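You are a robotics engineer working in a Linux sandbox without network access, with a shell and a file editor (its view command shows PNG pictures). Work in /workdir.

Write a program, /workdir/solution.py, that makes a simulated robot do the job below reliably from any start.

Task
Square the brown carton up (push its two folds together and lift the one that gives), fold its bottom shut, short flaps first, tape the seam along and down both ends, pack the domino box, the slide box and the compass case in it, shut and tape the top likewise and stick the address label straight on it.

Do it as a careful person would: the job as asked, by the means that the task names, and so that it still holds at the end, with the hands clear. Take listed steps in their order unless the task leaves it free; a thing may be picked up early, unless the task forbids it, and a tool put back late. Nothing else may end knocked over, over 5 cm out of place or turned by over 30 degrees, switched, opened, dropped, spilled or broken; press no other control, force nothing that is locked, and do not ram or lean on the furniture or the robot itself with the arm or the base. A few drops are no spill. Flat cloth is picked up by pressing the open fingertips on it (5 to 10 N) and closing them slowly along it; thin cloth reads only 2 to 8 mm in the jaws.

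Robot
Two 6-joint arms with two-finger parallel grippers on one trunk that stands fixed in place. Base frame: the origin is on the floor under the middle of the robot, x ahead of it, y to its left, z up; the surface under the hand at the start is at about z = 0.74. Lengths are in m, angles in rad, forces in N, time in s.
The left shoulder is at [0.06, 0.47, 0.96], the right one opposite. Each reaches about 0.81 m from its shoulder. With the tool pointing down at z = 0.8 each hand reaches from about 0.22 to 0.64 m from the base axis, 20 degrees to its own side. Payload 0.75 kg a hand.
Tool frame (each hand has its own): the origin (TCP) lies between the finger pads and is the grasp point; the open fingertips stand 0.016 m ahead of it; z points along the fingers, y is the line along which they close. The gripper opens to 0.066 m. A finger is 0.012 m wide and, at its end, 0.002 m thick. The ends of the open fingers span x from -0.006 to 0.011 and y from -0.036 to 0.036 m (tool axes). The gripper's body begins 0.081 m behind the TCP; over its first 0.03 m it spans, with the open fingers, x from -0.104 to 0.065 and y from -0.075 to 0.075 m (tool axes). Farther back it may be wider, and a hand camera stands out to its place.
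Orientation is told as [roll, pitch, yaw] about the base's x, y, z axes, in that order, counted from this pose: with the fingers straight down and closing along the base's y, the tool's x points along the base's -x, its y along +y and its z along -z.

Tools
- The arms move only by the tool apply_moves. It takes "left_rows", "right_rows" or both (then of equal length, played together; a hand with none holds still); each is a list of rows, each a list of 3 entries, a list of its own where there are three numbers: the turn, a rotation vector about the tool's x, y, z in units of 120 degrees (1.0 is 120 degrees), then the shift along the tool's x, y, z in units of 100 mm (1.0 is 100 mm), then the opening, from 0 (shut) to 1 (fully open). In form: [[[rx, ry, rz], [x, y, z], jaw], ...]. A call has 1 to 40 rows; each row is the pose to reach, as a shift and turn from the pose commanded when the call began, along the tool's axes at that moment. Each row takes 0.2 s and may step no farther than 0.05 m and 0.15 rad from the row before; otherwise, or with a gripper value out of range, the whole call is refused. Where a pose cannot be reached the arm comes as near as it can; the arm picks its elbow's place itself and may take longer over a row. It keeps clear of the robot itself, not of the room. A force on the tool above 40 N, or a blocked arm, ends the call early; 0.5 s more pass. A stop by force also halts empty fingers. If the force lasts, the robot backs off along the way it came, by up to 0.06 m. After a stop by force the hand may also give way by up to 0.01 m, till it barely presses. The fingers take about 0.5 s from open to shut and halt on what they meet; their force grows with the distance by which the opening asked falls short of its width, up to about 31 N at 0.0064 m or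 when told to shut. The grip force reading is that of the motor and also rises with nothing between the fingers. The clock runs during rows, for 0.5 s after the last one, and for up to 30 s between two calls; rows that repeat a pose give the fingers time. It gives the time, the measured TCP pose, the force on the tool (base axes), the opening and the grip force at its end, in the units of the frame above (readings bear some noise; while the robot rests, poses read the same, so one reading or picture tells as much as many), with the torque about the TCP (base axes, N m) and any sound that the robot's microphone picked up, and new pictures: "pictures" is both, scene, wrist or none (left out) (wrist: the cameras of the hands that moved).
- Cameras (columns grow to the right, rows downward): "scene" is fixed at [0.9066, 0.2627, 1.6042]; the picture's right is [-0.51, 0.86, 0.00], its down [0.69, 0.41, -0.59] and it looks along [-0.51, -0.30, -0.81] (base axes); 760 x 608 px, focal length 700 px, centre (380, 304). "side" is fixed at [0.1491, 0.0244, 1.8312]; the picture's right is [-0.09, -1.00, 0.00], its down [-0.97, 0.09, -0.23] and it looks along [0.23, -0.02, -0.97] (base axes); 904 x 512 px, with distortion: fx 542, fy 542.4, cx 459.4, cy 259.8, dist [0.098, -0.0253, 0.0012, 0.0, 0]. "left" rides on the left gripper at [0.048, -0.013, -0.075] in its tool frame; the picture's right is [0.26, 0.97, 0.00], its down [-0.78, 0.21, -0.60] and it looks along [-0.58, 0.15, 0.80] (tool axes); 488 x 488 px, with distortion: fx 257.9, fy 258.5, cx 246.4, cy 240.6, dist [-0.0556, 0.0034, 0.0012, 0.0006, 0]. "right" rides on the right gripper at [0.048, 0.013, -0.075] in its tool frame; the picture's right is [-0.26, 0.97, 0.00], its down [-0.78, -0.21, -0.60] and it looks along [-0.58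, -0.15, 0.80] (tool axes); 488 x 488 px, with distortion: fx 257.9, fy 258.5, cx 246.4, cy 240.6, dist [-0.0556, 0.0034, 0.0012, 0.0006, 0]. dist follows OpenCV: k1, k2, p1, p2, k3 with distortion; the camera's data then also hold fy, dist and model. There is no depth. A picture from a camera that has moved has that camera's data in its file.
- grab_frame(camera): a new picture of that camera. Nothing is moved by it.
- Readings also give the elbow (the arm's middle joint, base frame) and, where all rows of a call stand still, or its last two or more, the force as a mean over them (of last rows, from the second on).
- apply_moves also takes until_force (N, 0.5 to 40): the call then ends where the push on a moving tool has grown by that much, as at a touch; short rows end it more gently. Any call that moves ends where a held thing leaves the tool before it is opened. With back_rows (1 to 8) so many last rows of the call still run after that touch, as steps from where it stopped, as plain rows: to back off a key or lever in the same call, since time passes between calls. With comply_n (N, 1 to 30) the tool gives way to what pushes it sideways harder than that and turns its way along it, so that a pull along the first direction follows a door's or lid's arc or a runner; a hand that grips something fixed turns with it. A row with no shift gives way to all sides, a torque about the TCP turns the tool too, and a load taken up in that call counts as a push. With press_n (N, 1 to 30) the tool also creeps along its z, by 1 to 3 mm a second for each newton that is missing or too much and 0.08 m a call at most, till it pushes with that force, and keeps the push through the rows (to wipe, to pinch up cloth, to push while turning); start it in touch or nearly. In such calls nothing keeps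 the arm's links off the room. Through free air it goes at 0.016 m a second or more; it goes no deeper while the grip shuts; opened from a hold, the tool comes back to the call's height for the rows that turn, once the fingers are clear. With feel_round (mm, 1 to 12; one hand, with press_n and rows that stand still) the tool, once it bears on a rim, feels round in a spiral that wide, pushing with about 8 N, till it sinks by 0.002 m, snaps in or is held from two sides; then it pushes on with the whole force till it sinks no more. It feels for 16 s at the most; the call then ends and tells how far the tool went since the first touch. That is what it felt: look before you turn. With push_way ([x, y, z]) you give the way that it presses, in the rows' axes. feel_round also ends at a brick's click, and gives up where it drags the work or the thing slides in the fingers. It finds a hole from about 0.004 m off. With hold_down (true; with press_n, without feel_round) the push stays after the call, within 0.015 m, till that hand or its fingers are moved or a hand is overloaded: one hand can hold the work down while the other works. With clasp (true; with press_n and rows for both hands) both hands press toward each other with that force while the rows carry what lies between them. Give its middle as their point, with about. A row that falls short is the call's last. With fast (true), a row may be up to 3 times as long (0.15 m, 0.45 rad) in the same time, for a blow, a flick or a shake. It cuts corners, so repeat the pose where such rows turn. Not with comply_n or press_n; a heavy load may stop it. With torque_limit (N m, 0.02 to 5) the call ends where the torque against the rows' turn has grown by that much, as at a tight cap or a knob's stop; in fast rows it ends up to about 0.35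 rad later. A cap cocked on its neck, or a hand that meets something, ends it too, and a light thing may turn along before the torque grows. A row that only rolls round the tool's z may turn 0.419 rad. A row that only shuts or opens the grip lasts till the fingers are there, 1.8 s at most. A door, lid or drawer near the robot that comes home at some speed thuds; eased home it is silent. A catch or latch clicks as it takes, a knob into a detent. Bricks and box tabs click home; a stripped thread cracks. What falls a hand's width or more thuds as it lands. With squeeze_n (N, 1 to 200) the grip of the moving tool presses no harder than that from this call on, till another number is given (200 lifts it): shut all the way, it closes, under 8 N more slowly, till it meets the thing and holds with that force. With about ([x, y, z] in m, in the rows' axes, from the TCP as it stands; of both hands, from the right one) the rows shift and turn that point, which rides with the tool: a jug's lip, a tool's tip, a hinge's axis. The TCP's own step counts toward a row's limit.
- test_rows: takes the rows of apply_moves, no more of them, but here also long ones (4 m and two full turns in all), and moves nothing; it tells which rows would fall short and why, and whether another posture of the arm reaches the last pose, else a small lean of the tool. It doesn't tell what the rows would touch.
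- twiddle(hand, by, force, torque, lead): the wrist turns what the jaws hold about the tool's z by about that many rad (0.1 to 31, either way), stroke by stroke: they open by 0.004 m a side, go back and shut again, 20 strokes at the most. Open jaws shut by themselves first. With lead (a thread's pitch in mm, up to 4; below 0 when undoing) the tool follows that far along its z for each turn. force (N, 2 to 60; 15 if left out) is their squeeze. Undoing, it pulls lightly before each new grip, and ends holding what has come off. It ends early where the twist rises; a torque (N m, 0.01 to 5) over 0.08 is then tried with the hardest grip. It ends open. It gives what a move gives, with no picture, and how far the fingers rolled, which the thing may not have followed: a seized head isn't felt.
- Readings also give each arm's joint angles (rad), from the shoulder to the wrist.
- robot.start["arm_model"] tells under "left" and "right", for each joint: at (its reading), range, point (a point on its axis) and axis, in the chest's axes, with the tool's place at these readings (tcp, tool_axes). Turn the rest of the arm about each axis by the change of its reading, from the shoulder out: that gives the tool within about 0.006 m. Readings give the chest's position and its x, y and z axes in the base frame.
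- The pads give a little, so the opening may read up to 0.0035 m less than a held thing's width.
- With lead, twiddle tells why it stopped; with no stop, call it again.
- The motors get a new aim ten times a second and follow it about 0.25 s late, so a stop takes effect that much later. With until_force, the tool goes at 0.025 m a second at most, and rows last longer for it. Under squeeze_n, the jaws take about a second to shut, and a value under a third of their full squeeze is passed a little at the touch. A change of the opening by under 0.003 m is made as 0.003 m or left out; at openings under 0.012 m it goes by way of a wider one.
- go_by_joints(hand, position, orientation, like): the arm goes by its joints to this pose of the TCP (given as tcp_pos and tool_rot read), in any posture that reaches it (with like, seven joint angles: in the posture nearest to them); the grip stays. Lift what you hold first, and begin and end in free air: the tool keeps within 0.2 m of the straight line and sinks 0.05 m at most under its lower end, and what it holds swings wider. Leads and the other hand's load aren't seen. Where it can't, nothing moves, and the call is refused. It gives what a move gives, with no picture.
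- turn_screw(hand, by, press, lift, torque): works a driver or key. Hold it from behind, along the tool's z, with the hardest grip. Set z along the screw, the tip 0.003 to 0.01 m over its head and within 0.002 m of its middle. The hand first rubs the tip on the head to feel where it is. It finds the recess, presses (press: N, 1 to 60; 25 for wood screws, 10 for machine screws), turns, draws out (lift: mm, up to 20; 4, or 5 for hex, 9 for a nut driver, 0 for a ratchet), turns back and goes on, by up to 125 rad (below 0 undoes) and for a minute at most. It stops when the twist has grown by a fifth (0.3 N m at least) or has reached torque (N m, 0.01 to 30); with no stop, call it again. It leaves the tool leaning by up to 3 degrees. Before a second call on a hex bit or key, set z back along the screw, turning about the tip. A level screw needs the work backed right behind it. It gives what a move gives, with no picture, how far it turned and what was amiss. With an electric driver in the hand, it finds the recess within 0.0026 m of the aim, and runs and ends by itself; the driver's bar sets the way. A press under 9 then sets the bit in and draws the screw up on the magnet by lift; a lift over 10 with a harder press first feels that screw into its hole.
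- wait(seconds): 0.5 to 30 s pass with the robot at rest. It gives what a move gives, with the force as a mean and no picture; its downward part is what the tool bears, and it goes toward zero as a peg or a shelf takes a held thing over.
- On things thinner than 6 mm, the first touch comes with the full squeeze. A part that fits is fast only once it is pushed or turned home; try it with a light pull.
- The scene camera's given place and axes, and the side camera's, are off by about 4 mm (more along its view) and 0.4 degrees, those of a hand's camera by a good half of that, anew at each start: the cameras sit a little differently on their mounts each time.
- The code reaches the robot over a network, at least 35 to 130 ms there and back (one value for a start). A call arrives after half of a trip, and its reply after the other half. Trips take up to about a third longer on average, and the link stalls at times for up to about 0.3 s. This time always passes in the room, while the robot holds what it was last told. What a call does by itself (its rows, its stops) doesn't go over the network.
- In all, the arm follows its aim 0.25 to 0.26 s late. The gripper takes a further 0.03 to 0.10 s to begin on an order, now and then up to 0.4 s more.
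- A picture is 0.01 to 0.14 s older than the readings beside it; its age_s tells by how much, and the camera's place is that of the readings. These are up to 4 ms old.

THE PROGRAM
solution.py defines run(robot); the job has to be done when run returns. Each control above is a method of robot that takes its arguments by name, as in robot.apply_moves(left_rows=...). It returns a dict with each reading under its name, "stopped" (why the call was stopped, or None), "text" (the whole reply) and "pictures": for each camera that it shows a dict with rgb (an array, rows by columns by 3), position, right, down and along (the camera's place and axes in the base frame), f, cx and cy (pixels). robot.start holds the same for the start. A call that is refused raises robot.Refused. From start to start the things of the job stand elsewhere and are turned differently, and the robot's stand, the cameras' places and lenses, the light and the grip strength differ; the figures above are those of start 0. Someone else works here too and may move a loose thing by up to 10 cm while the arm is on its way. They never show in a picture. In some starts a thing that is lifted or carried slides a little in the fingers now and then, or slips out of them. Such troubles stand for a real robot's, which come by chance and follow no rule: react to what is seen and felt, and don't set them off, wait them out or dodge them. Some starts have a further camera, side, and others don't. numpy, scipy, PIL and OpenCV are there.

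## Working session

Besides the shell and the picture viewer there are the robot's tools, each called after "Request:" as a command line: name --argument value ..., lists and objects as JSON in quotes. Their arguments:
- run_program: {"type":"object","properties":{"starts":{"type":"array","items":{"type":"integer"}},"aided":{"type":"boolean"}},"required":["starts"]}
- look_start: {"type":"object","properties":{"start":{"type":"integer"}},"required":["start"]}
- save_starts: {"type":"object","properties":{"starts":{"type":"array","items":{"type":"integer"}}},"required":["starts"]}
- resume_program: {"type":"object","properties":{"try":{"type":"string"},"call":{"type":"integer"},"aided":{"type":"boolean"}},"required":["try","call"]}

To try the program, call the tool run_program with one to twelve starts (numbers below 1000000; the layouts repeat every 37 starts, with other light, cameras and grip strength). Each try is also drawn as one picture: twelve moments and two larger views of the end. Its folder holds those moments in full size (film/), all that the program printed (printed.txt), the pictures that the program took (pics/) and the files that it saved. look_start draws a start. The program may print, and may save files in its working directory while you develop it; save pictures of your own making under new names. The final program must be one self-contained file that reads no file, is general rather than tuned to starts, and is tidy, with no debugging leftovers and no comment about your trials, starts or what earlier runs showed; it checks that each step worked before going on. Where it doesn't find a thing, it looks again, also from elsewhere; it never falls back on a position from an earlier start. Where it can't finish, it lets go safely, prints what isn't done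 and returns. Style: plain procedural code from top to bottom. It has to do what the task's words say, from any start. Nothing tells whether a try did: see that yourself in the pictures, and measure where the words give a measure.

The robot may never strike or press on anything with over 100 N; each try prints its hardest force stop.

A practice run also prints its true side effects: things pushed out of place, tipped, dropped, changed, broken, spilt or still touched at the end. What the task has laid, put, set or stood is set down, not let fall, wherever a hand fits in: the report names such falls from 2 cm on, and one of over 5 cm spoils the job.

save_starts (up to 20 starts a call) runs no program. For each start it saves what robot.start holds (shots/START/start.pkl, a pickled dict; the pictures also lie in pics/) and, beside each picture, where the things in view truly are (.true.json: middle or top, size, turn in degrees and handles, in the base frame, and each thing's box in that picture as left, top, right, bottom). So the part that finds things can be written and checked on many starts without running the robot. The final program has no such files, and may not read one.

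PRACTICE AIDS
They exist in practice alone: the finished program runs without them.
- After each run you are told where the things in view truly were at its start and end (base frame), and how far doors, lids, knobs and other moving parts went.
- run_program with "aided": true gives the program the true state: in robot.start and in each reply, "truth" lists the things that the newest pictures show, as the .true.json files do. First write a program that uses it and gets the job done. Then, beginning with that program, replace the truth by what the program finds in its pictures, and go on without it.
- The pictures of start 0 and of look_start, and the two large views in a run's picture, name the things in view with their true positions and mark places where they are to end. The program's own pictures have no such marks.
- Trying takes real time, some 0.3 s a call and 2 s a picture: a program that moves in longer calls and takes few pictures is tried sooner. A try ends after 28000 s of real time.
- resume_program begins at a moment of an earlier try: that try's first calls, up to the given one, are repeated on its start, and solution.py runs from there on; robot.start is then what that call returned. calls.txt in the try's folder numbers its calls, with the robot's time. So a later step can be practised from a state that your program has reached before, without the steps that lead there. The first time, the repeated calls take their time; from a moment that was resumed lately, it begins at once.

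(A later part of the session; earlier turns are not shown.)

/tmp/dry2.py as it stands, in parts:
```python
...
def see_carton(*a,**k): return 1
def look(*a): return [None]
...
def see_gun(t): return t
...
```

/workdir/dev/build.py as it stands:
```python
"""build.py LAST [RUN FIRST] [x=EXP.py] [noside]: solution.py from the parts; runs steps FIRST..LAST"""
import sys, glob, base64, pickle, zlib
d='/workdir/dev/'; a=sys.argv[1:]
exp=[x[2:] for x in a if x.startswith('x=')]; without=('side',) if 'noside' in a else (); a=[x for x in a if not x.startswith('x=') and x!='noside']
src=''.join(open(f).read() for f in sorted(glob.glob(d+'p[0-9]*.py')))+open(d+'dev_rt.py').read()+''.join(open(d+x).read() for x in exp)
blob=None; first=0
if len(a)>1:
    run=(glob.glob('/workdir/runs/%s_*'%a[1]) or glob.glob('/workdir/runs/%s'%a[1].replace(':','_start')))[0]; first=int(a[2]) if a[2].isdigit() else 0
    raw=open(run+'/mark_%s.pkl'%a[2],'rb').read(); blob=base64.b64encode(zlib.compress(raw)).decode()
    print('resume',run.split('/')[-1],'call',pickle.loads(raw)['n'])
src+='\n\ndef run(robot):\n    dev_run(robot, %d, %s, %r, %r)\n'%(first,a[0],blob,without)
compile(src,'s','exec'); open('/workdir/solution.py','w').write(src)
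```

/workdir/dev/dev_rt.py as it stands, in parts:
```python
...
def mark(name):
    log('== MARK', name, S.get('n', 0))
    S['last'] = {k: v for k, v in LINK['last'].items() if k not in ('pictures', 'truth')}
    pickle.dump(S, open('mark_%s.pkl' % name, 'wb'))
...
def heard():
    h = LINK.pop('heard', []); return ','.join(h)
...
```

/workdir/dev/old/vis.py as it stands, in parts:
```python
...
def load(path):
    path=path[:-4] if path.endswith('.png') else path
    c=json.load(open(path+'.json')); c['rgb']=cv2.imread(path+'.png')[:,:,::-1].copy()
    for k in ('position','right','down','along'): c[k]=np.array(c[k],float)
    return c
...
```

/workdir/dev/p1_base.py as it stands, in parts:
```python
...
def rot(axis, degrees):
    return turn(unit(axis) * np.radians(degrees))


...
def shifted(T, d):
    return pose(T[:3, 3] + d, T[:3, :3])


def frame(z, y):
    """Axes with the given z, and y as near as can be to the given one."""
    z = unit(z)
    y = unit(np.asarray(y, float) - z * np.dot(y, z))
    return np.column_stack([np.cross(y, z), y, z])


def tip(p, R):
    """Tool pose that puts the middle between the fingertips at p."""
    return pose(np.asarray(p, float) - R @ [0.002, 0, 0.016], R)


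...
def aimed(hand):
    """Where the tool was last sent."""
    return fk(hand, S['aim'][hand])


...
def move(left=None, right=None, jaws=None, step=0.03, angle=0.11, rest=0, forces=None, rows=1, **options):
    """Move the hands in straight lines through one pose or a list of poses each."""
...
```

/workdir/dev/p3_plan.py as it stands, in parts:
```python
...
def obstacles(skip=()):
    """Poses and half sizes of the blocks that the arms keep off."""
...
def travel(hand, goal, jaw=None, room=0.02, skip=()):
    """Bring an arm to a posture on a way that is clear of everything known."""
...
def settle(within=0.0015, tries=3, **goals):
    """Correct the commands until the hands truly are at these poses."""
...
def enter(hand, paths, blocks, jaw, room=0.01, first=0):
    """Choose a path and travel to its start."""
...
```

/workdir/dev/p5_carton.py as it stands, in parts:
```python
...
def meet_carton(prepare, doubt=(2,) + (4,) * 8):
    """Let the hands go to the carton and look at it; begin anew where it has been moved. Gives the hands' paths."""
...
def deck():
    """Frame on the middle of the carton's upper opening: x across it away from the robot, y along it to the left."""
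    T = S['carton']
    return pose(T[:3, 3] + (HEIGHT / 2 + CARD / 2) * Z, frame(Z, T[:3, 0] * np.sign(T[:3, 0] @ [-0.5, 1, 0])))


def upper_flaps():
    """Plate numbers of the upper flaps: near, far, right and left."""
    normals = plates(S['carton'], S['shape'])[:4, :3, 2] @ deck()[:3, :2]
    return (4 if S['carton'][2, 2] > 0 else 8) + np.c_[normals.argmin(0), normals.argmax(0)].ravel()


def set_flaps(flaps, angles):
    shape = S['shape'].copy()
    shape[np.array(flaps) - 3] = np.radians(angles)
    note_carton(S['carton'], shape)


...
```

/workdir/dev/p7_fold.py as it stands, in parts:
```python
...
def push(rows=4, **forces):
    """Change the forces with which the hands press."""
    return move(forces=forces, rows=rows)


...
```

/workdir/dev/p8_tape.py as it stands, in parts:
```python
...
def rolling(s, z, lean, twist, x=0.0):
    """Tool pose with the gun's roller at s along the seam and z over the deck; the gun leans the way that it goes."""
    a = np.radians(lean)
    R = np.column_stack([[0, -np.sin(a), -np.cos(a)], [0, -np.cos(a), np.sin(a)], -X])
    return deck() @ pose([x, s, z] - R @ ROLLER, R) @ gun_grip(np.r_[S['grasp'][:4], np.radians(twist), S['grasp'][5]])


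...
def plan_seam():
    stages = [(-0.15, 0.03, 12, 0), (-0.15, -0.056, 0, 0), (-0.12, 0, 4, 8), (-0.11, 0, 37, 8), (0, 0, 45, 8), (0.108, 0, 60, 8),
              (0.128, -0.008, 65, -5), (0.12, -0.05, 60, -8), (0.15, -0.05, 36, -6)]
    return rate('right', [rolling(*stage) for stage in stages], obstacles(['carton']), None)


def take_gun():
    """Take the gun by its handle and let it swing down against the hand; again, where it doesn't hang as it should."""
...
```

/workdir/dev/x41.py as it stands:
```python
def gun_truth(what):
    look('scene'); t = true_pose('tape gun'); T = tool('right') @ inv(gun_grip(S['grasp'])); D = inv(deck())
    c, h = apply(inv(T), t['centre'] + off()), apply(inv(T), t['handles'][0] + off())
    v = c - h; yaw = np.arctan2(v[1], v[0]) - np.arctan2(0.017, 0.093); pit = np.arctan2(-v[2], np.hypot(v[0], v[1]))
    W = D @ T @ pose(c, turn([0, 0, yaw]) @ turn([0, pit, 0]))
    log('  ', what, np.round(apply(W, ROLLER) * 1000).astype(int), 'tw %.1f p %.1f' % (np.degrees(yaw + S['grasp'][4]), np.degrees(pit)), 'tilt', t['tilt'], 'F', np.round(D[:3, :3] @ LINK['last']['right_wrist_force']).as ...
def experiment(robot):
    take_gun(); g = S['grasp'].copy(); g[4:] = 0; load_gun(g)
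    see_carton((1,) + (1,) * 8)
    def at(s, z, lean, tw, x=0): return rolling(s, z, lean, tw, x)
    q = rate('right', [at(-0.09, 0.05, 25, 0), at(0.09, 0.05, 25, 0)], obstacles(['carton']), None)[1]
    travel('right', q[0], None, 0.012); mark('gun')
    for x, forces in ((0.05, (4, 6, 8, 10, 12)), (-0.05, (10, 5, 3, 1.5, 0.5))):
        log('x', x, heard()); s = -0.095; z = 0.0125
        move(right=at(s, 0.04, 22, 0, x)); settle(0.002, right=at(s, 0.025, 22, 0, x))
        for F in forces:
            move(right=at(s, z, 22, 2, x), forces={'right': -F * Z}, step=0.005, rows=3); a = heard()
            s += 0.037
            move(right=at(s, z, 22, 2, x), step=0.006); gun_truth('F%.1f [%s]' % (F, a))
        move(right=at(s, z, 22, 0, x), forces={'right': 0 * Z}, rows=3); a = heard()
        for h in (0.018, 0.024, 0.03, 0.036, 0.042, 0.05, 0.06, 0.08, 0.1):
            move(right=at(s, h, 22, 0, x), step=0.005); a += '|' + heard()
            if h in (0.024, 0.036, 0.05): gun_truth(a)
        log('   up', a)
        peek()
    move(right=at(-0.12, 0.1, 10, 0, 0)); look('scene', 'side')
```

```bash
cd /workdir/dev; cat ../runs/072_start2/log.txt | cut -c1-200 | grep -v "File\|\^\^\|~~" | tail -50; python3 - <<'E'
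import cv2,numpy as np,glob
r='/workdir/runs/072_start2/pics/'
f=sorted(glob.glob(r+'*_side.png')); print([x[-12:] for x in f])
ims=[cv2.imread(x) for x in f]
out=np.hstack([cv2.resize(i[170:350,370:550],None,fx=2,fy=2,interpolation=cv2.INTER_CUBIC) for i in ims])
cv2.imwrite('/workdir/tmp/a.png',out)
E
```

```text
x 0 lean 22 
   down [ 20 -81  13] tw 0.6 p 3.5 tilt 93 F [ 2  0 12] w21.8 rip
   -0.03 [  9 -27  13] tw 0.8 p 2.6 tilt 92 F [ 5 -2  6] w21.8 rip, rip
   0.03 [ 7 34 12] tw 1.0 p 1.5 tilt 91 F [-1 -1  3] w21.8 rip, rip
   0.1 [ 7 91 12] tw 2.7 p 1.3 tilt 90 F [-3 -2  7] w22.1 rip, rip
   up |||||
     C [0.325, -0.085, 0.864] yaw -22.0 tilt 90 corner 88 88 bottom 90,90,90,90 top ?,?,-0,0
x 0.045 lean 45 snap
   down [ 49 -86  13] tw 7.0 p -0.1 tilt 90 F [1 1 9] w23.5 
   -0.03 [ 39 -41  13] tw 8.8 p -1.2 tilt 84 F [-4 -2  3] w23.8 
   0.03 [34 18 13] tw 9.1 p -2.4 tilt 82 F [-1 -2  4] w24.0 
   0.1 [22 24 14] tw 10.0 p -2.2 tilt 82 F [-14 -14   2] w24.0 
   up |||||
#504 t=737 | r [0.232 0.103 1.067] e[-49 72 -93] r[-12.9 -6.4 2. ] F[ 0 -5 -4] w22.1 STOP stopped in row 4 (right hand): the force on the tool passed its limit at 40 N (the readings are from after the
     C [0.325, -0.085, 0.864] yaw -22.0 tilt 90 corner 88 88 bottom 90,90,90,90 top ?,?,-0,0
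x -0.045 lean 35 rip
   down [-54 -88  14] tw 6.5 p -3.2 tilt 85 F [2 1 9] w22.3 snap
   -0.03 [-61 -42  14] tw 7.0 p -3.5 tilt 83 F [-3 -2  4] w22.3 
   0.03 [-89  36   7] tw 5.5 p -11.1 tilt 73 F [-2 -1  0] w22.1 
   0.1 [-63 139 -19] tw -2.2 p -1.2 tilt 84 F [-3 -2 -6] w20.9 
   up |||||
     C [0.311, -0.05, 0.864] yaw -33.0 tilt 90 corner 88 88 bottom 90,90,90,90 top ?,?,1,0
x 0 lean 45 
   down [-12 -83  13] tw 5.0 p -3.4 tilt 82 F [2 0 9] w21.4 
   -0.03 [-28 -35  12] tw 6.8 p -5.7 tilt 75 F [-3 -2  3] w22.1 
   0.03 [-28  21  13] tw 7.6 p -5.5 tilt 75 F [-3 -2  3] w22.1 
   0.1 [-27  94  13] tw 7.3 p -5.5 tilt 75 F [-3 -3  2] w22.1 
   up |||||
     C [0.311, -0.05, 0.864] yaw -33.0 tilt 90 corner 88 88 bottom 90,90,90,90 top ?,?,0,0
FAIL Traceback (most recent call last):
    if 'experiment' in globals(): return experiment(robot)
    move(right=at(-0.12, 0.1, 10, 0, 0)); look('scene', 'side')
    raise Failed('the %s arm does not reach' % hand)
<run_path>.Failed: the right arm does not reach

     C [0.311, -0.05, 0.864] yaw -33.0 tilt 90 corner 88 88 bottom 90,90,90,90 top ?,?,0,0
['537_side.png', '558_side.png', '577_side.png', '596_side.png', '597_side.png']
```

View /workdir/tmp/a.png

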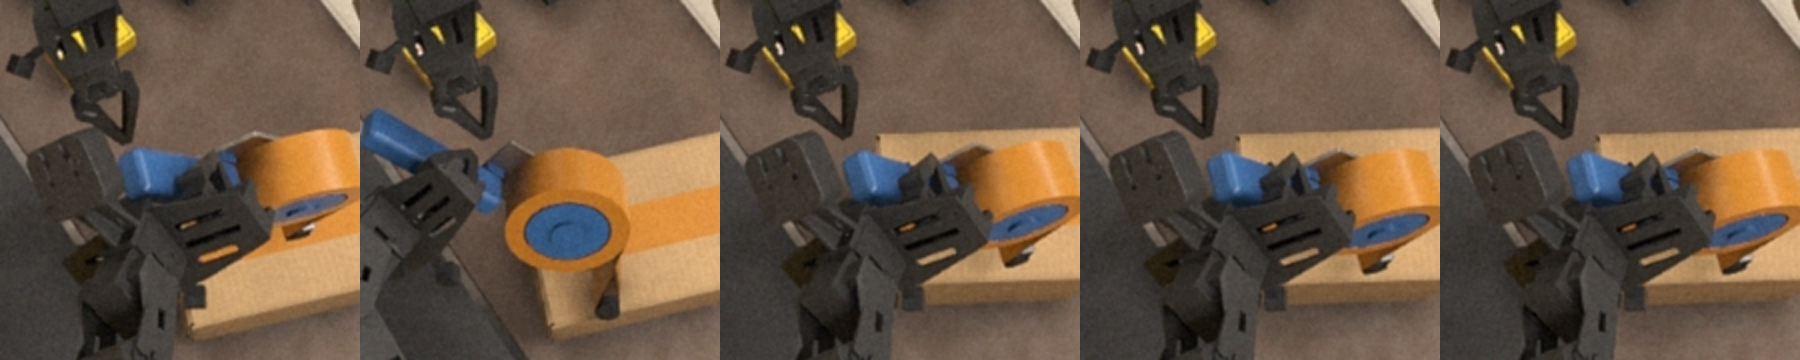

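```bash
cd /workdir/dev; python3 - <<'E'
s=open('x41.py').read()
head=s[:s.index('def experiment')]
open('dev_rt.py','a').write(head.lstrip('\n'))
open('x43.py','w').write('''
def experiment(robot):
    wall, r = 0.1245, 0.0125
    take_gun()
    def prepare():
        paths = [[deck() @ tip([0, 0.01, z], rot(Z, -swing_) @ frame(rot(X, -lean) @ -Z, -X)) for z in (0.075, 0.03, 0.003)]
                 for lean, swing_ in ((55, 0), (52, 15))]
        return [enter('left', paths, obstacles(['carton']), 1, 0.008)]
    (path,) = meet_carton(prepare)
    move(left=path[1:], step=0.008)
    push(left=-20 * Z)
    set_flaps(upper_flaps()[:2], [90, 90])
    see_carton((1,) + (1,) * 8)
    t = deck()[:3, 1]
    mark_, q = plan_seam()
    travel('right', q[0], None, 0.012)
    twist = see_gun(0); mark('wall')
    move(right=rolling(-0.135, -0.06, 0, twist), step=0.012)
    settle(0.002, right=rolling(-0.135, -0.06, 0, twist)); gun_truth('before')
    z = -0.06
    for d in (2, 6, 10, 14, 18, 23, 28):
        move(right=rolling(-wall + d / 1000, z, 0, twist), step=0.005, rows=2); a = heard()
        z += 0.008
        move(right=rolling(-wall + d / 1000, z, 0, twist), step=0.004); gun_truth('d%d [%s]' % (d, a))
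    move(right=rolling(-wall - 0.002, z, 0, twist), step=0.006); gun_truth('unloaded')
    twist = see_gun(3)
    move(right=[rolling(-wall - 0.002, 0.008, 8, twist), rolling(-0.118, 0.018, 15, twist), rolling(-0.104, 0.018, 20, twist)], step=0.004, angle=0.04); gun_truth('over')
    move(right=rolling(-0.1, r, 20, twist), forces={'right': -8 * Z}, rows=4); gun_truth('down')
    move(right=rolling(-0.06, r, 20, twist), step=0.006); gun_truth('8N')
    move(left=shifted(aimed('left'), 0.025 * Z + 0.03 * t), forces={'left': np.zeros(3)}, rows=4)
    path = enter('left', [[deck() @ tip([0.058, 0.03, z], frame(rot(Y, 52) @ -Z, Y)) for z in (0.028, 0.003)]], obstacles(['carton']), 0, 0.008)
    move(left=path[1], step=0.008)
    push(left=-20 * Z); mark('top')
    s = -0.06
    for F in (6, 4.5, 3, 2, 1, 6):
        move(forces={'right': -F * Z}, rows=2); a = heard(); s += 0.03
        move(right=rolling(s, r, 20, twist), step=0.006); gun_truth('F%.1f [%s]' % (F, a))
    move(right=rolling(0.13, r, 20, twist), step=0.004); gun_truth('edge')
    move(right=rolling(0.13, r, 20, twist), forces={'right': 0 * Z}, rows=2)
    for lean, tw in ((35, 1), (50, 0), (64, -1)):
        move(right=rolling(0.131, 0.006, lean, tw), step=0.006, angle=0.05); gun_truth('lean%d' % lean)
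    twist = see_gun(-1); mark('near')
    z = -0.004
    move(right=rolling(0.131, z, 64, twist), step=0.004); settle(0.002, 2, right=rolling(0.131, z, 64, twist)); gun_truth('before')
    for d in (2, 6, 10, 14, 18, 23):
        move(right=rolling(wall - d / 1000, z, 64, twist), step=0.005, rows=2); a = heard()
        z -= 0.007
        move(right=rolling(wall - d / 1000, z, 64, twist), step=0.004); gun_truth('d%d [%s]' % (d, a))
    for lean in (54, 46, 40, 35):
        move(right=rolling(wall - 0.012, z, lean, twist), step=0.005, angle=0.04); gun_truth('cut%d' % lean)
    move(right=rolling(0.15, -0.05, 36, -5.5), forces={'right': np.zeros(3)}, step=0.005)
    move(right=rolling(0.14, 0.05, 45, -5.5), step=0.008); gun_truth('off')
    look('side', 'left')
''')
E
python3 build.py 8 068:2 7 x=x43.py; cat p3_plan.py
```

```text
resume 068_start2 call 369


# ---------------------------------------------------------------- planning

FURNITURE = [(pose([0.7, 0, TABLE - 0.1]), np.array([0.6, 1.2, 0.1])),
             (pose([0, 0, 0.73]), np.array([0.175, 0.7, 0.1]))]


def obstacles(skip=()):
    """Poses and half sizes of the blocks that the arms keep off."""
    blocks = [] if 'table' in skip else list(FURNITURE)
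    for name, (poses, halves) in S['things'].items():
        if name not in skip:
            blocks += zip(poses, halves)
    return np.array([T for T, _ in blocks]), np.array([half for _, half in blocks])


def distances(centres, radii, blocks):
    poses, halves = blocks
    d = np.abs(np.einsum('nbi,bij->nbj', centres[:, None] - poses[:, :3, 3], poses[:, :3, :3])) - halves
    return np.linalg.norm(np.maximum(d, 0), axis=2) + np.minimum(d.max(2), 0) - radii[:, None]


def loaded_balls(hand, q, jaw=None):
    centres, radii = arm_balls(hand, q, 0.066 * (S['jaw'][hand] if jaw is None else jaw))
    if hand in S['load']:
        load = S['load'][hand]
        return np.vstack([centres, apply(fk(hand, q), load[:, :3])]), np.r_[radii, load[:, 3]]
    return centres, radii


def clearance(hand, q, blocks, jaw=None, other=None, first=0):
    """Least distance of an arm, from its ball number `first` on, to the blocks and the other arm's balls."""
    centres, radii = loaded_balls(hand, q, jaw)
    least = distances(centres[first:], radii[first:], blocks).min()
    if other is not None:
        least = min(least, np.min(cdist(centres, other[0]) - radii[:, None] - other[1]) - 0.005)
    return least


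def other_arm(hand):
    other = HANDS[hand == 'left']
    return loaded_balls(other, S['aim'][other])


def travel(hand, goal, jaw=None, room=0.02, skip=()):
    """Bring an arm to a posture on a way that is clear of everything known."""
    start, blocks, other = S['aim'][hand], obstacles(skip), other_arm(hand)
    wide = max(S['jaw'][hand], jaw or 0)
    nodes = [start, goal]
    ends = [clearance(hand, q, blocks, wide, other) for q in nodes]
    for q in (start, goal):
        T = fk(hand, q)
        for way in (Z, -T[:3, 2], unit(Z - X), unit(Z - SIGN[hand] * Y)):
            nodes += [nearest(hand, shifted(T, d * way), q) for d in (0.04, 0.09, 0.16)]
    rng = np.random.default_rng(0)
    for t in rng.random(40):
        nodes.append(np.r_[rng.uniform([-0.2, -0.7, 0.7], [1.1, 0.3, 1.9]), (start + t * (goal - start))[3:]])
    nodes = np.array(nodes[:2] + [q for q in nodes[2:] if q is not None and clearance(hand, q, blocks, wide, other) > room])

    def free(a, b):
        count = int(np.max(np.abs(b - a) * [40, 40, 35, 15, 18, 10])) + 2
        for t in np.linspace(0, 1, count + 1)[1:-1]:
            q = a + t * (b - a)
            need = min(room, *(end - 0.002 + 0.05 * np.abs(q - node).max() for end, node in zip(ends, nodes)))
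            if clearance(hand, q, blocks, wide, other) < need:
                return False
        return True

    cost, checked = cdist(*[nodes * [2, 2, 2, 1, 1, 0.5]] * 2) + 0.1, set()
    while True:
        lengths, before = dijkstra(cost, indices=0, return_predecessors=True)
        if np.isinf(lengths[1]):
            raise Failed('no clear way for the %s arm' % hand)
        way = [1]
        while way[0] != 0:
            way.insert(0, before[way[0]])
        for leg in zip(way, way[1:]):
            if leg not in checked and not free(*nodes[list(leg)]):
                cost[leg] = 0
                break
            checked.add(leg)
        else:
            break
    if not swing({hand: list(nodes[way[1:]])}, None if jaw is None else {hand: jaw}):
        raise Failed('the %s arm was stopped on its way' % hand)
    if np.abs(joints(hand) - goal).max() > 0.3:
        log('POSTURE', joints(hand), goal)  # DEV
        resync(hand, goal)


def park(*hands):
    for hand in hands or HANDS:
        travel(hand, np.array([0.15, -0.35, 1.65, 0, 1.6, 0.15]), None if hand in S['load'] else 1)


def camera_on(hand, eye, target, up):
    """Tool pose that lets the hand's camera look from eye at target, seen above the fingers."""
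    camera = pose(eye, frame(np.asarray(target) - eye, -np.asarray(up, float)) @ rot(X, -14))
    return camera @ inv(S['mount'][hand])


def settle(within=0.0015, tries=3, **goals):
    """Correct the commands until the hands truly are at these poses."""
    for _ in range(tries):
        errors = {hand: T[:3, 3] - tool(hand)[:3, 3] for hand, T in goals.items()}
        fixes = {hand: shifted(aimed(hand), np.clip(e, -0.01, 0.01)) for hand, e in errors.items() if np.abs(e).max() > within}
        if not fixes:
            break
        move(**fixes)


def rate(hand, poses, blocks, jaw, other=None, first=0):
    """The best joint path through the poses, with a mark for its room to the joints' ends and to the blocks."""
    best = (-np.inf, None)
    poses = poses[:1] + subdivide({hand: poses}, 0.08, 0.3)[hand]
    for start in postures(hand, poses[0]):
        path = follow(hand, poses, start)
        if path is not None:
            joint_room = min(0.4, *(min(margin(q), abs(q[4]) - 0.1) for q in path))
            room = min(0.4, *(20 * clearance(hand, q, blocks, jaw, other, first) for q in path))
            effort = 0.02 * np.abs(path[0] - S['aim'][hand]).max() + 0.15 * (start[4] < 0)
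            best = max(best, (min(joint_room, room) + 0.1 * (joint_room + room) - effort, path), key=lambda b: b[0])
    return best


def choose(hand, paths, blocks, jaw, other=None, first=0):
    """The best of some paths: its mark, its joint path and the path itself."""
    options = [(*rate(hand, path, blocks, jaw, other, first), path) for path in paths]
    return max(options, key=lambda option: option[0], default=(-np.inf, None, None))


def enter(hand, paths, blocks, jaw, room=0.01, first=0):
    """Choose a path and travel to its start."""
    mark, q, path = choose(hand, paths, blocks, jaw, other_arm(hand), first)
    log('  enter', hand, sys._getframe(1).f_code.co_qualname.split('.')[0], round(mark, 2), [p is path for p in paths + [None]].index(True))  # DEV
    check(q is not None, 'the %s arm does not reach' % hand)
    travel(hand, q[0], jaw, room)
    return path


def watch(target, hands=HANDS, distance=0.36):
    """Bring the hands' cameras to where they see the target from their own sides."""
    for hand in hands:
        blocks, other, options = obstacles(), other_arm(hand), []
        for side in (55, 75, 95):
            for height in (35, 50):
                way = rot(Z, SIGN[hand] * side) @ rot(Y, height) @ -X
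                for up in (-Z, unit(-Z - X), -X):
                    T = camera_on(hand, target + distance * way, target, up)
                    options.append(rate(hand, [T], blocks, 1, other))
        travel(hand, max(options, key=lambda o: o[0])[1][0], 1)
```

Request:
resume_program --try "068_start2" --call 369 --aided true

```text
start 2: the program ran to its end; ended at 680 s after 129 calls; force stops 0; side effects: lot carton back bottom is still touched; lot gun is still touched; picture: runs/073_start2/film.png
truly, at the start (base frame, m): brown carton middle [0.353, 0.15, 0.742], turned -88.0 degrees; domino box middle [0.363, 0.446, 0.758], turned 27.0 degrees; brown carton inside top [0.311, 0.148, 0.818], turned -88.0 degrees; slide box middle [0.329, 0.318, 0.758], turned -177.0 degrees; compass case middle [0.358, -0.398, 0.755], turned -28.0 degrees; address label middle [0.476, 0.358, 0.815], turned -90.0 degrees; brown carton back bottom flap middle [0.274, -0.004, 0.751], turned to 0.0 degrees (shut 90.0, open 0.0); brown carton back wall middle [0.36, 0.0, 0.751], turned to 178.0 degrees (shut 90.0, open 0.0); label feeder middle [0.511, 0.357, 0.777], turned -90.0 degrees; brown carton back top flap middle [0.446, 0.004, 0.751], turned to 0.0 degrees (shut 90.0, open 0.0); brown carton front bottom flap middle [0.267, 0.146, 0.742], turned to 0.0 degrees (shut 90.0, open 0.0); brown carton left bottom flap middle [0.269, 0.181, 0.748], turned to 0.0 degrees (shut 90.0, open 0.0); brown carton left wall middle [0.352, 0.185, 0.748], turned to 2.0 degrees (shut 90.0, open 0.0); brown carton left top flap middle [0.434, 0.189, 0.748], turned to 0.0 degrees (shut 90.0, open 0.0); brown carton front top flap middle [0.44, 0.154, 0.742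], turned to 0.0 degrees (shut 90.0, open 0.0); blue tape gun middle [0.404, -0.254, 0.769], turned 10.0 degrees
truly, at the end (base frame, m): brown carton middle [0.325, -0.084, 0.864], turned -22.0 degrees; domino box middle [0.363, 0.446, 0.758], turned 27.0 degrees; brown carton inside top [0.354, -0.013, 0.906], turned -22.0 degrees; slide box middle [0.329, 0.318, 0.758], turned -177.0 degrees; compass case middle [0.583, -0.39, 0.755], turned -149.0 degrees; address label middle [0.476, 0.358, 0.815], turned -90.0 degrees; brown carton back bottom flap middle [0.373, 0.022, 0.912], turned to 90.3 degrees (shut 90.0, open 0.0); brown carton back wall middle [0.387, 0.057, 0.864], turned to 91.8 degrees (shut 90.0, open 0.0); brown carton left bottom flap middle [0.287, 0.013, 0.908], turned to 90.0 degrees (shut 90.0, open 0.0); blue tape gun middle [0.165, 0.062, 1.099], turned -24.0 degrees; brown carton front bottom flap middle [0.34, -0.048, 0.912], turned to 90.2 degrees (shut 90.0, open 0.0); brown carton left wall middle [0.252, 0.028, 0.864], turned to 88.2 degrees (shut 90.0, open 0.0); brown carton right bottom flap middle [0.425, -0.04, 0.908], turned to 90.0 degrees (shut 90.0, open 0.0); brown carton back top flap middle [0.387, 0.057, 0.778], turned to 0.4 degrees (shut 90.0, open 0.0); brown carton right wall middle [0.46, -0.055, 0.864], turned to 88.2 degrees (shut 90.0, open 0.0); brown carton left top flap middle [0.252, 0.028, 0.782], turned to 0.0 degrees (shut 90.0, open 0.0)
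truly, parts that move: brown carton back bottom flap turns from 90 (shut) to 0 (open) degrees: 0 at the start, 0 to 90.3 on the way, 90.3 at the end; brown carton back wall turns from 90 (shut) to 0 (open) degrees: 178 at the start, 91.8 to 178 on the way, 91.8 at the end; brown carton back top flap turns from 90 (shut) to 0 (open) degrees: 0 at the start, -0.1 to 0.4 on the way, 0.4 at the end; brown carton front bottom flap turns from 90 (shut) to 0 (open) degrees: 0 at the start, 0 to 90.3 on the way, 90.2 at the end; brown carton left bottom flap turns from 90 (shut) to 0 (open) degrees: 0 at the start, 0 to 90 on the way, 90 at the end; brown carton left wall turns from 90 (shut) to 0 (open) degrees: 2 at the start, 2 to 88.2 on the way, 88.2 at the end; brown carton left top flap turns from 90 (shut) to 0 (open) degrees: 0 at the start, 0 to 0 on the way, 0 at the end; brown carton front top flap turns from 90 (shut) to 0 (open) degrees: 0 at the start, -0.1 to 0.3 on the way, -0.1 at the end
```

```bash
cd /workdir/dev; cat ../runs/073_start2/log.txt | cut -c1-150 | grep -v "File\|\^\^\|~~\|THING\|FIT\|enter" | tail -50; cat > /tmp/last.py <<'E'
import cv2,numpy as np,glob,sys,json
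r=glob.glob('/workdir/runs/%s*'%sys.argv[1].replace(':','_start'))[0]+'/pics/'
ims=[]
for spec in sys.argv[2:]:
    cam,k=spec.split(':'); f=sorted(glob.glob(r+'*_%s.png'%cam),key=lambda x:int(x.split('/')[-1].split('_')[0]))[int(k)]
    im=cv2.imread(f); c=json.load(open(f[:-4]+'.json'))
    if cam in('scene','side'):
        d=np.array([0.36,-0.015,0.87])-c['position']; z=d@c['along']; u,v=c['cx']+c['f']*(d@c['right'])/z,c['cy']+c['f']*(d@c['down'])/z; h=int(c['f']*0.19/z)
        im=cv2.getRectSubPix(im,(2*h,2*h),(u,v))
    im=cv2.resize(im,(400,400),interpolation=cv2.INTER_CUBIC); cv2.putText(im,f.split('/')[-1][:-4],(5,18),0,0.6,(0,255,0),2); ims.append(im)
while len(ims)%4 and len(ims)>4: ims.append(0*ims[0])
cv2.imwrite('/workdir/tmp/a.png',np.vstack([np.hstack(ims[i:i+4]) for i in range(0,len(ims),4)]))
E
python3 /tmp/last.py 073 scene:-1 side:-1 left:-1
```

```text
  GUN [-67 -17 -11] [48.4 -0.6 -1.3] at [-254 -304  -92] true [-255 -303  -93] lean 38 F [ 1  1 -7] w21.8 57/88 76/132 122/155 
  seam 0.43356275359712415
  GUN [-67 -16 -21] [53.8  2.5 -0.2] at [   7 -154   29] true [   5 -147   32] lean 14 F [-6  2 -7] w21.8 0/3 45/168 64/136 
  GUN [-68 -19 -11] [49.7  1.3  0.1] at [   2 -152   29] true [   4 -147   32] lean 12 F [-6  2 -7] w21.8 0/3 33/181 83/139 
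  GUN [-67 -16 -21] [52.8  2.8  0. ] at [   4 -154   29] true [   4 -147   32] lean 14 F [-6  2 -7] w21.8 0/2 44/163 61/132 
== MARK wall 395
   before [   0 -132  -56] tw 0.0 p 0.1 tilt 90 F [ 1 -1 -2] w21.8 
   d2 [] [  -4 -125  -57] tw -0.4 p 0.0 tilt 89 F [-2  1 -7] w21.8 
   d6 [] [  -6 -128  -47] tw 0.6 p -0.1 tilt 89 F [-3  0 -7] w21.8 
   d10 [] [  -7 -127  -38] tw 0.1 p -0.2 tilt 89 F [-4  1 -7] w21.8 
   d14 [] [  -9 -126  -30] tw 0.4 p -0.1 tilt 89 F [-5  0 -6] w21.8 
   d18 [] [  -8 -126  -23] tw 0.7 p 0.1 tilt 89 F [-5  0 -8] w21.8 
   d23 [] [ -11 -127  -16] tw 1.7 p -0.7 tilt 89 F [-5 -1 -8] w21.8 
   d28 [] [ -10 -126   -8] tw 2.1 p -0.7 tilt 89 F [-4 -1 -8] w22.1 
   unloaded [  -1 -127   -3] tw 1.3 p -0.2 tilt 90 F [-7  5 -8] w21.8 
  GUN [-69 -18 -11] [49.4  3.   0.3] at [  -2 -133   -7] true [  -1 -126   -3] lean 2 F [-7  5 -8] w21.8 19/36 59/167 59/140 
  GUN [-69 -18 -11] [49.4  2.9  0.2] at [  -2 -133   -7] true [  -1 -126   -3] lean 2 F [-7  5 -8] w21.8 19/35 60/167 59/140 
  GUN [-69 -18 -11] [49.4  2.9  0.2] at [  -2 -133   -7] true [  -1 -126   -3] lean 2 F [-7  5 -8] w21.8 19/35 57/167 57/139 
   over [  1 -96  15] tw 0.7 p 0.4 tilt 90 F [ 7 -3 -2] w21.8 
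   down [  1 -95  13] tw 0.7 p -0.1 tilt 90 F [ 5 -1 12] w21.8 rip
   8N [ -2 -56  13] tw 1.0 p 0.4 tilt 90 F [ 5 -2  6] w21.8 rip
== MARK top 434
   F6.0 [rip] [  0 -26  13] tw 1.1 p 0.4 tilt 90 F [ 5 -1  3] w21.8 rip
   F4.5 [] [-1  5 13] tw 0.9 p 0.3 tilt 90 F [ 5 -1  2] w21.8 rip
   F3.0 [] [ 1 40 13] tw 0.9 p 0.5 tilt 90 F [ 1 -1 -2] w21.8 rip
   F2.0 [rip] [-2 67 13] tw 0.7 p 0.0 tilt 90 F [-4 -1 -4] w21.8 
   F1.0 [] [-3 98 13] tw 0.9 p 0.1 tilt 90 F [-5 -1 -4] w21.8 
   F6.0 [snap, rip] [ -7 136   1] tw 0.6 p -0.3 tilt 89 F [-4  0 -6] w21.8 
   edge [ -6 144   0] tw 1.0 p 0.7 tilt 88 F [-5 -1 -7] w21.8 
   lean35 [ -4 136   4] tw 0.6 p 0.2 tilt 89 F [-5 -2 -6] w21.8 
   lean50 [ -5 135   3] tw 0.7 p 0.2 tilt 89 F [-5 -4 -6] w21.8 
   lean64 [ -5 130   5] tw 0.4 p 0.3 tilt 89 F [-4 -4 -5] w21.8 
  GUN [-69 -15 -15] [49.1  1.   0.3] at [ -8 128   7] true [ -5 130   5] lean 66 F [-4 -4 -5] w21.8 86/135 50/90 49/139 
== MARK near 464
   before [  2 134  -3] tw 0.7 p 0.5 tilt 90 F [-4 -4 -4] w21.8 
   d2 [] [  1 127 -16] tw 0.8 p 0.7 tilt 89 F [ 2  2 -4] w21.8 
   d6 [] [  0 126 -22] tw 0.6 p 0.1 tilt 90 F [ 0  1 -3] w21.8 
   d10 [] [  2 125 -29] tw 0.1 p 0.7 tilt 90 F [ 0  2 -2] w21.8 
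   d14 [] [  1 126 -42] tw -1.0 p 0.3 tilt 90 F [-2  0 -3] w21.8 
   d18 [] [ -1 126 -50] tw -1.5 p -0.0 tilt 91 F [ 1  4 -2] w22.1 
   d23 [] [ -8 126 -63] tw -3.5 p -2.6 tilt 91 F [ 0  2 -2] w22.6 
   cut54 [-11 125 -62] tw -3.2 p -2.4 tilt 90 F [ 4  3 -6] w22.6 
   cut46 [ -8 128 -57] tw -3.4 p -2.4 tilt 90 F [ 6  4 -4] w22.6 
   cut40 [ -7 130 -56] tw -3.5 p -2.2 tilt 89 F [ 5  4 -4] w22.6 
   cut35 [ -6 132 -56] tw -3.5 p -1.7 tilt 89 F [ 4  3 -5] w22.6 
   off [ -6 138  52] tw -3.6 p -1.4 tilt 90 F [-6 -4 -6] w22.6 
```

View /workdir/tmp/a.png

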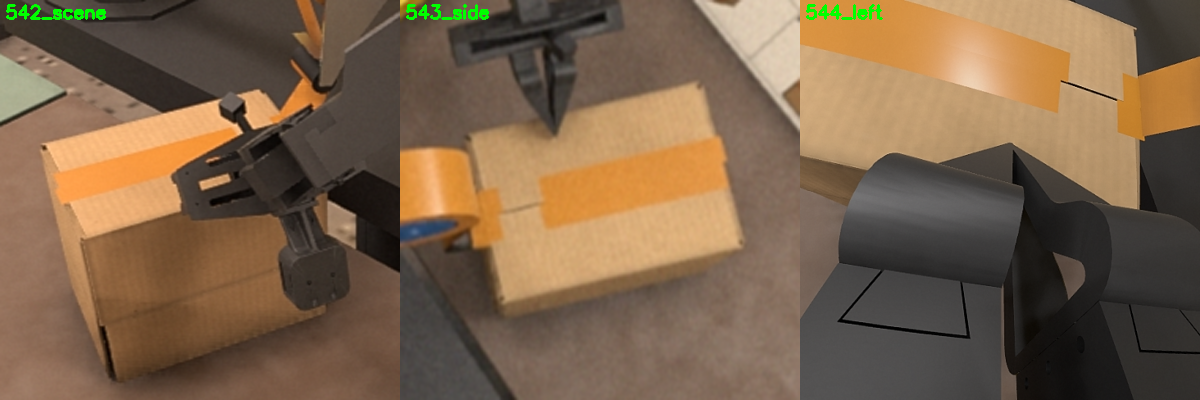

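```bash
cd /workdir/dev; grep -n "def push" -A8 p*.py; grep -n "def meet_carton" -A22 p5_carton.py; sed -n 1,60p /tmp/dry2.py; cat p9_job.py
```

```text
p7_fold.py:48:def push(rows=4, **forces):
p7_fold.py-49-    """Change the forces with which the hands press."""
p7_fold.py-50-    return move(forces=forces, rows=rows)
p7_fold.py-51-
p7_fold.py-52-
p7_fold.py-53-def slide_flat():
p7_fold.py-54-    """Drag the flat carton to its site, under the fingertips of both hands."""
p7_fold.py-55-    goal = S['flat site']
p7_fold.py-56-
94:def meet_carton(prepare, doubt=(2,) + (4,) * 8):
95-    """Let the hands go to the carton and look at it; begin anew where it has been moved. Gives the hands' paths."""
96-    for _ in range(4):
97-        before = S['carton']
98-        paths = prepare()
99-        if see_carton(doubt) < 0.3:
100-            find_carton()
101-            continue
102-        distance, angle = gap(before, S['carton'])
103-        if distance < 0.012 and angle < 0.08:
104-            change = S['carton'] @ inv(before)
105-            change = planar(*(S['carton'] - planar(0, 0, yaw_of(change)) @ before)[:2, 3], yaw_of(change), 0)
106-            return [[change @ T for T in path] for path in paths]
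107-    raise Failed('the carton does not stay in place')
108-
109-
110-def deck():
111-    """Frame on the middle of the carton's upper opening: x across it away from the robot, y along it to the left."""
112-    T = S['carton']
113-    return pose(T[:3, 3] + (HEIGHT / 2 + CARD / 2) * Z, frame(Z, T[:3, 0] * np.sign(T[:3, 0] @ [-0.5, 1, 0])))
114-
115-
116-def upper_flaps():
exec(open('/workdir/dev/sim.py').read())
def layout(s):
    T={}
    for k in starts():
        if k%37==s:
            for n,t in things(k).items(): T.setdefault(n,t)
    return T
def flat_of(T):
    if 'brown carton' in T: c=T['brown carton']; a=np.radians(c['yaw']); p=np.array(c['centre'][:2])
    else:
        c=T['brown carton front top flap']; a=np.arctan2(c['axis'][1],c['axis'][0]); p=np.array(c['pivot'][:2])-0.048*np.array([-np.sin(a),np.cos(a)])
    return np.r_[p+0.075*np.array([np.cos(a),np.sin(a)]),a]
def P_(t): return planar(*t['centre'][:2],np.radians(t['yaw']),t['centre'][2])
def see_carton(*a,**k): return 1
def look(*a): return [None]
def glance(): pass
def peek(*a,**k): pass
def watch_gun(*a): pass
def pack_views(v): return {}
def sharpen(*a): return None
def see_gun(t): return t
def holds(*a): return True
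def find_thing(name,views,regions):
    T=S['place'].get(name, S.get('rest'))
    if name=='tape gun': T=pose([*regions[0][0],T[2,3]],T[:3,:3])
    note_thing(name,T); return T
LINES=[]
def log(*a,**k): LINES.append(' '.join(map(str,a)))
S0=pickle.dumps(S)
for s in map(int,sys.argv[2:]):
    S.clear(); S.update(pickle.loads(S0)); r=fake_at('009','cal'); S['place']={}; LINK['quiet']=2; LINES.clear(); T=layout(s); t0=time.time()
    for h in HANDS: S['force'].setdefault(h,np.zeros(3))
    S['things']={'board':([pose([0.74, 0, 0.84], rot(Y, 30))], [np.array([0.07, 0.4, 0.2])])}
    T.setdefault('blue tape gun',{'centre':[0.45,T['compass case']['centre'][1]+0.15,0.769],'yaw':10})
    for n in KINDS: note_thing(n,P_(T[TRUE_NAME.get(n,n)]))
    note_carton(lying(*flat_of(T),FLAT[0]),FLAT)
    feet = np.vstack([block_corners(*S['things'][name]).reshape(-1, 3)[:, :2] for name in S['place']]); lo=feet.min(0)-0.01; hi=feet.max(0)+0.06
    S['table']=ConvexHull([[0.25,lo[1]],[0.25,hi[1]],[0.8,hi[1]],[0.8,lo[1]]]).equations
    try:
        for k in range(2,15): STEPS[k][1](); LINES.append('STEP %d'%k)
        res='ok'
    except Failed as e: res='step %d %s'%(k,traceback.format_exc()[-330:] if sys.argv[1]=='v' else e)
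    low=[l.split()[1][0]+'-'+l.split()[2]+':'+l.split()[3] for l in LINES if l.startswith('  enter') and float(l.split()[3])<0.1]
    print(s,res,'t=%.0f'%r.t,'cpu %.0f'%(time.time()-t0),*low)
    if sys.argv[1]=='v': print(' | '.join(' '.join(l.split()) for l in LINES).replace('enter ',''))


# ---------------------------------------------------- packing and labelling

def pack_box(name):
    across, along, foot, tilt = STOWAGE[name]
    hand, G = take_box(name, lambda T: plan_packing(name, T))

    def stowed():
        T = deck() @ pose([across, along, 0], rot(X, tilt))
        T[2, 3] = foot + BOXES[name][0][2]
        return T @ box_grasp(name, 0.043 - across, 28)

    def prepare():
        T = stowed()
        return [enter(hand, [[shifted(T, (0.95 - foot) * Z), T]], obstacles(['carton']), None, 0.015)]

    ((above, T),) = meet_carton(prepare, (1,) + (4,) * 8)
    settle(**{hand: above})
    keep('box', dict(pack_views(look(*fixed_cameras(), hand)), G=G, name=name, hand=hand, T=tool(hand)))  # DEV
    unload(hand)
    for height in (0.08, 0.03, 0):
        move(**{hand: shifted(T, height * Z)}, step=0.012)
        settle(**{hand: shifted(T, height * Z)}, tries=1)
    peek(name)  # DEV
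    grip(**{hand: 1})
    move(**{hand: above}, step=0.02)
    peek(name)  # DEV


def pack():
    for name in STOWAGE:
        glance()
        clear_zone(site_zone())
        park(HANDS[hand_for(S['place'][name][:3, 3]) == 'left'])
        pack_box(name)
    park()


def pinching(F, x, z, pitch, roll):
    """Tool pose that holds the label by its front end; F has its x along the label."""
    return F @ tip([x, 0, z], frame(rot(Y, pitch) @ X, roll * Z))


def stick_label():
    """Pull the label off its feeder, lay it beside the seam and along it, and press it on."""
    def spot():
        return deck() @ pose([0.038, 0, 0.002], rot(Z, -90))

    def plan(T):
        F, blocks = T @ pose(R=rot(Z, 90)), obstacles(['label'])
        paths = [[pinching(F, x, z, 25, roll) for x, z in ((-0.08, 0), (-0.034, 0), (-0.05, 0.003), (-0.08, 0.01), (-0.12, 0.03), (-0.12, 0.08))]
                 for roll in (1, -1)]
        return choose('left', paths, blocks, 0.3)

    park('right')
    path = approach('left', 'label', plan, 0.3)
    roll = np.sign(path[0][2, 1])
    settle(left=path[0])
    move(left=path[1], step=0.006)
    settle(0.001, left=path[1])
    grip(left=0, rest=5)
    move(left=path[2:5], step=0.004)
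    move(left=path[5], step=0.015)
    keep('label', pack_views(look(*fixed_cameras(), 'left')))  # DEV
    del S['place']['label']
    S['load']['left'] = np.array([[0.035 * -roll * 0, roll * 0.3 * z, z, 0.033] for z in (0.04, 0.065)])

    def prepare():
        arc = [pinching(spot(), LABEL[1] - 0.081 * np.cos(a), 0.081 * np.sin(a), pitch, roll)
               for a, pitch in zip(np.radians([43, 30, 20, 11]), (35, 33, 31, 30))]
        return [enter('left', [[shifted(arc[0], 0.035 * Z), shifted(arc[0], 0.008 * Z)] + arc], obstacles(['carton']), None)]

    (path,) = meet_carton(prepare, (1,) + (1,) * 8)
    unload('left')
    move(left=path[1], step=0.01)
    settle(0.001, left=path[1])
    move(left=path[2:], step=0.004)
    P = spot()
    dab = enter('right', [[P @ tip([0.036, 0, z], frame(rot(X, lean) @ -Z, roll * X)) for z in (0.03, 0)]
                          for lean in (20, 35) for roll in (1, -1)], obstacles(['carton']), 0)[1]
    move(right=dab, step=0.006)
    push(right=-6 * Z)
    grip(left=0.1)
    move(left=shifted(aimed('left'), 0.002 * Z - 0.02 * P[:3, 0]), step=0.003)
    move(left=shifted(aimed('left'), 0.04 * Z - 0.03 * P[:3, 0]), step=0.006)
    park('left')
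    for x, y in [(x, y) for x in (-0.011, -0.061) for y in (0, 0.022, -0.022)]:
        T = shifted(dab, P[:3, :3] @ [x, y, -0.001])
        move(right=[shifted(aimed('right'), 0.012 * Z), shifted(T, 0.012 * Z)], jaws={'right': 0.42}, forces={'right': np.zeros(3)}, step=0.012)
        move(right=T, forces={'right': -6 * Z}, rows=4)
    move(right=shifted(aimed('right'), 0.05 * Z), forces={'right': np.zeros(3)}, step=0.01)
    find_carton((1,) + (1,) * 8)
    peek('label')  # DEV


def tidy_up():
    """Put the tape gun back where it was at first."""
    if 'home' in S:
        home = S['home']
        zone = np.vstack([thing_balls('tape gun', between(S['place']['tape gun'], home, t), 0.012) for t in (0.5, 1)])
        shift = next(d for d in np.arange(0, 0.2, 0.01) if cdist([SITE + [0, d]], zone[:, :2]).min() > 0.165)
        if shift > 0:
            turn_carton(SITE + [0, shift], TURNED)
        shift_gun(home)
    park()


# ----------------------------------------------------------------- the job

STEPS = [('finding the carton', learn_arms), ('finding the other things', find_things), ('making room', make_room),
         ('squaring the carton', square_up), ('standing it up', stand_up), ('folding its bottom', shut_flaps),
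         ('turning it', turn_for_taping), ('taping its bottom', tape_seam), ('turning it over', turn_over), ('packing', pack),
         ('folding its top', shut_flaps), ('turning it again', turn_for_taping), ('taping its top', tape_seam),
         ('labelling', stick_label), ('putting the tape gun back', tidy_up)]
```

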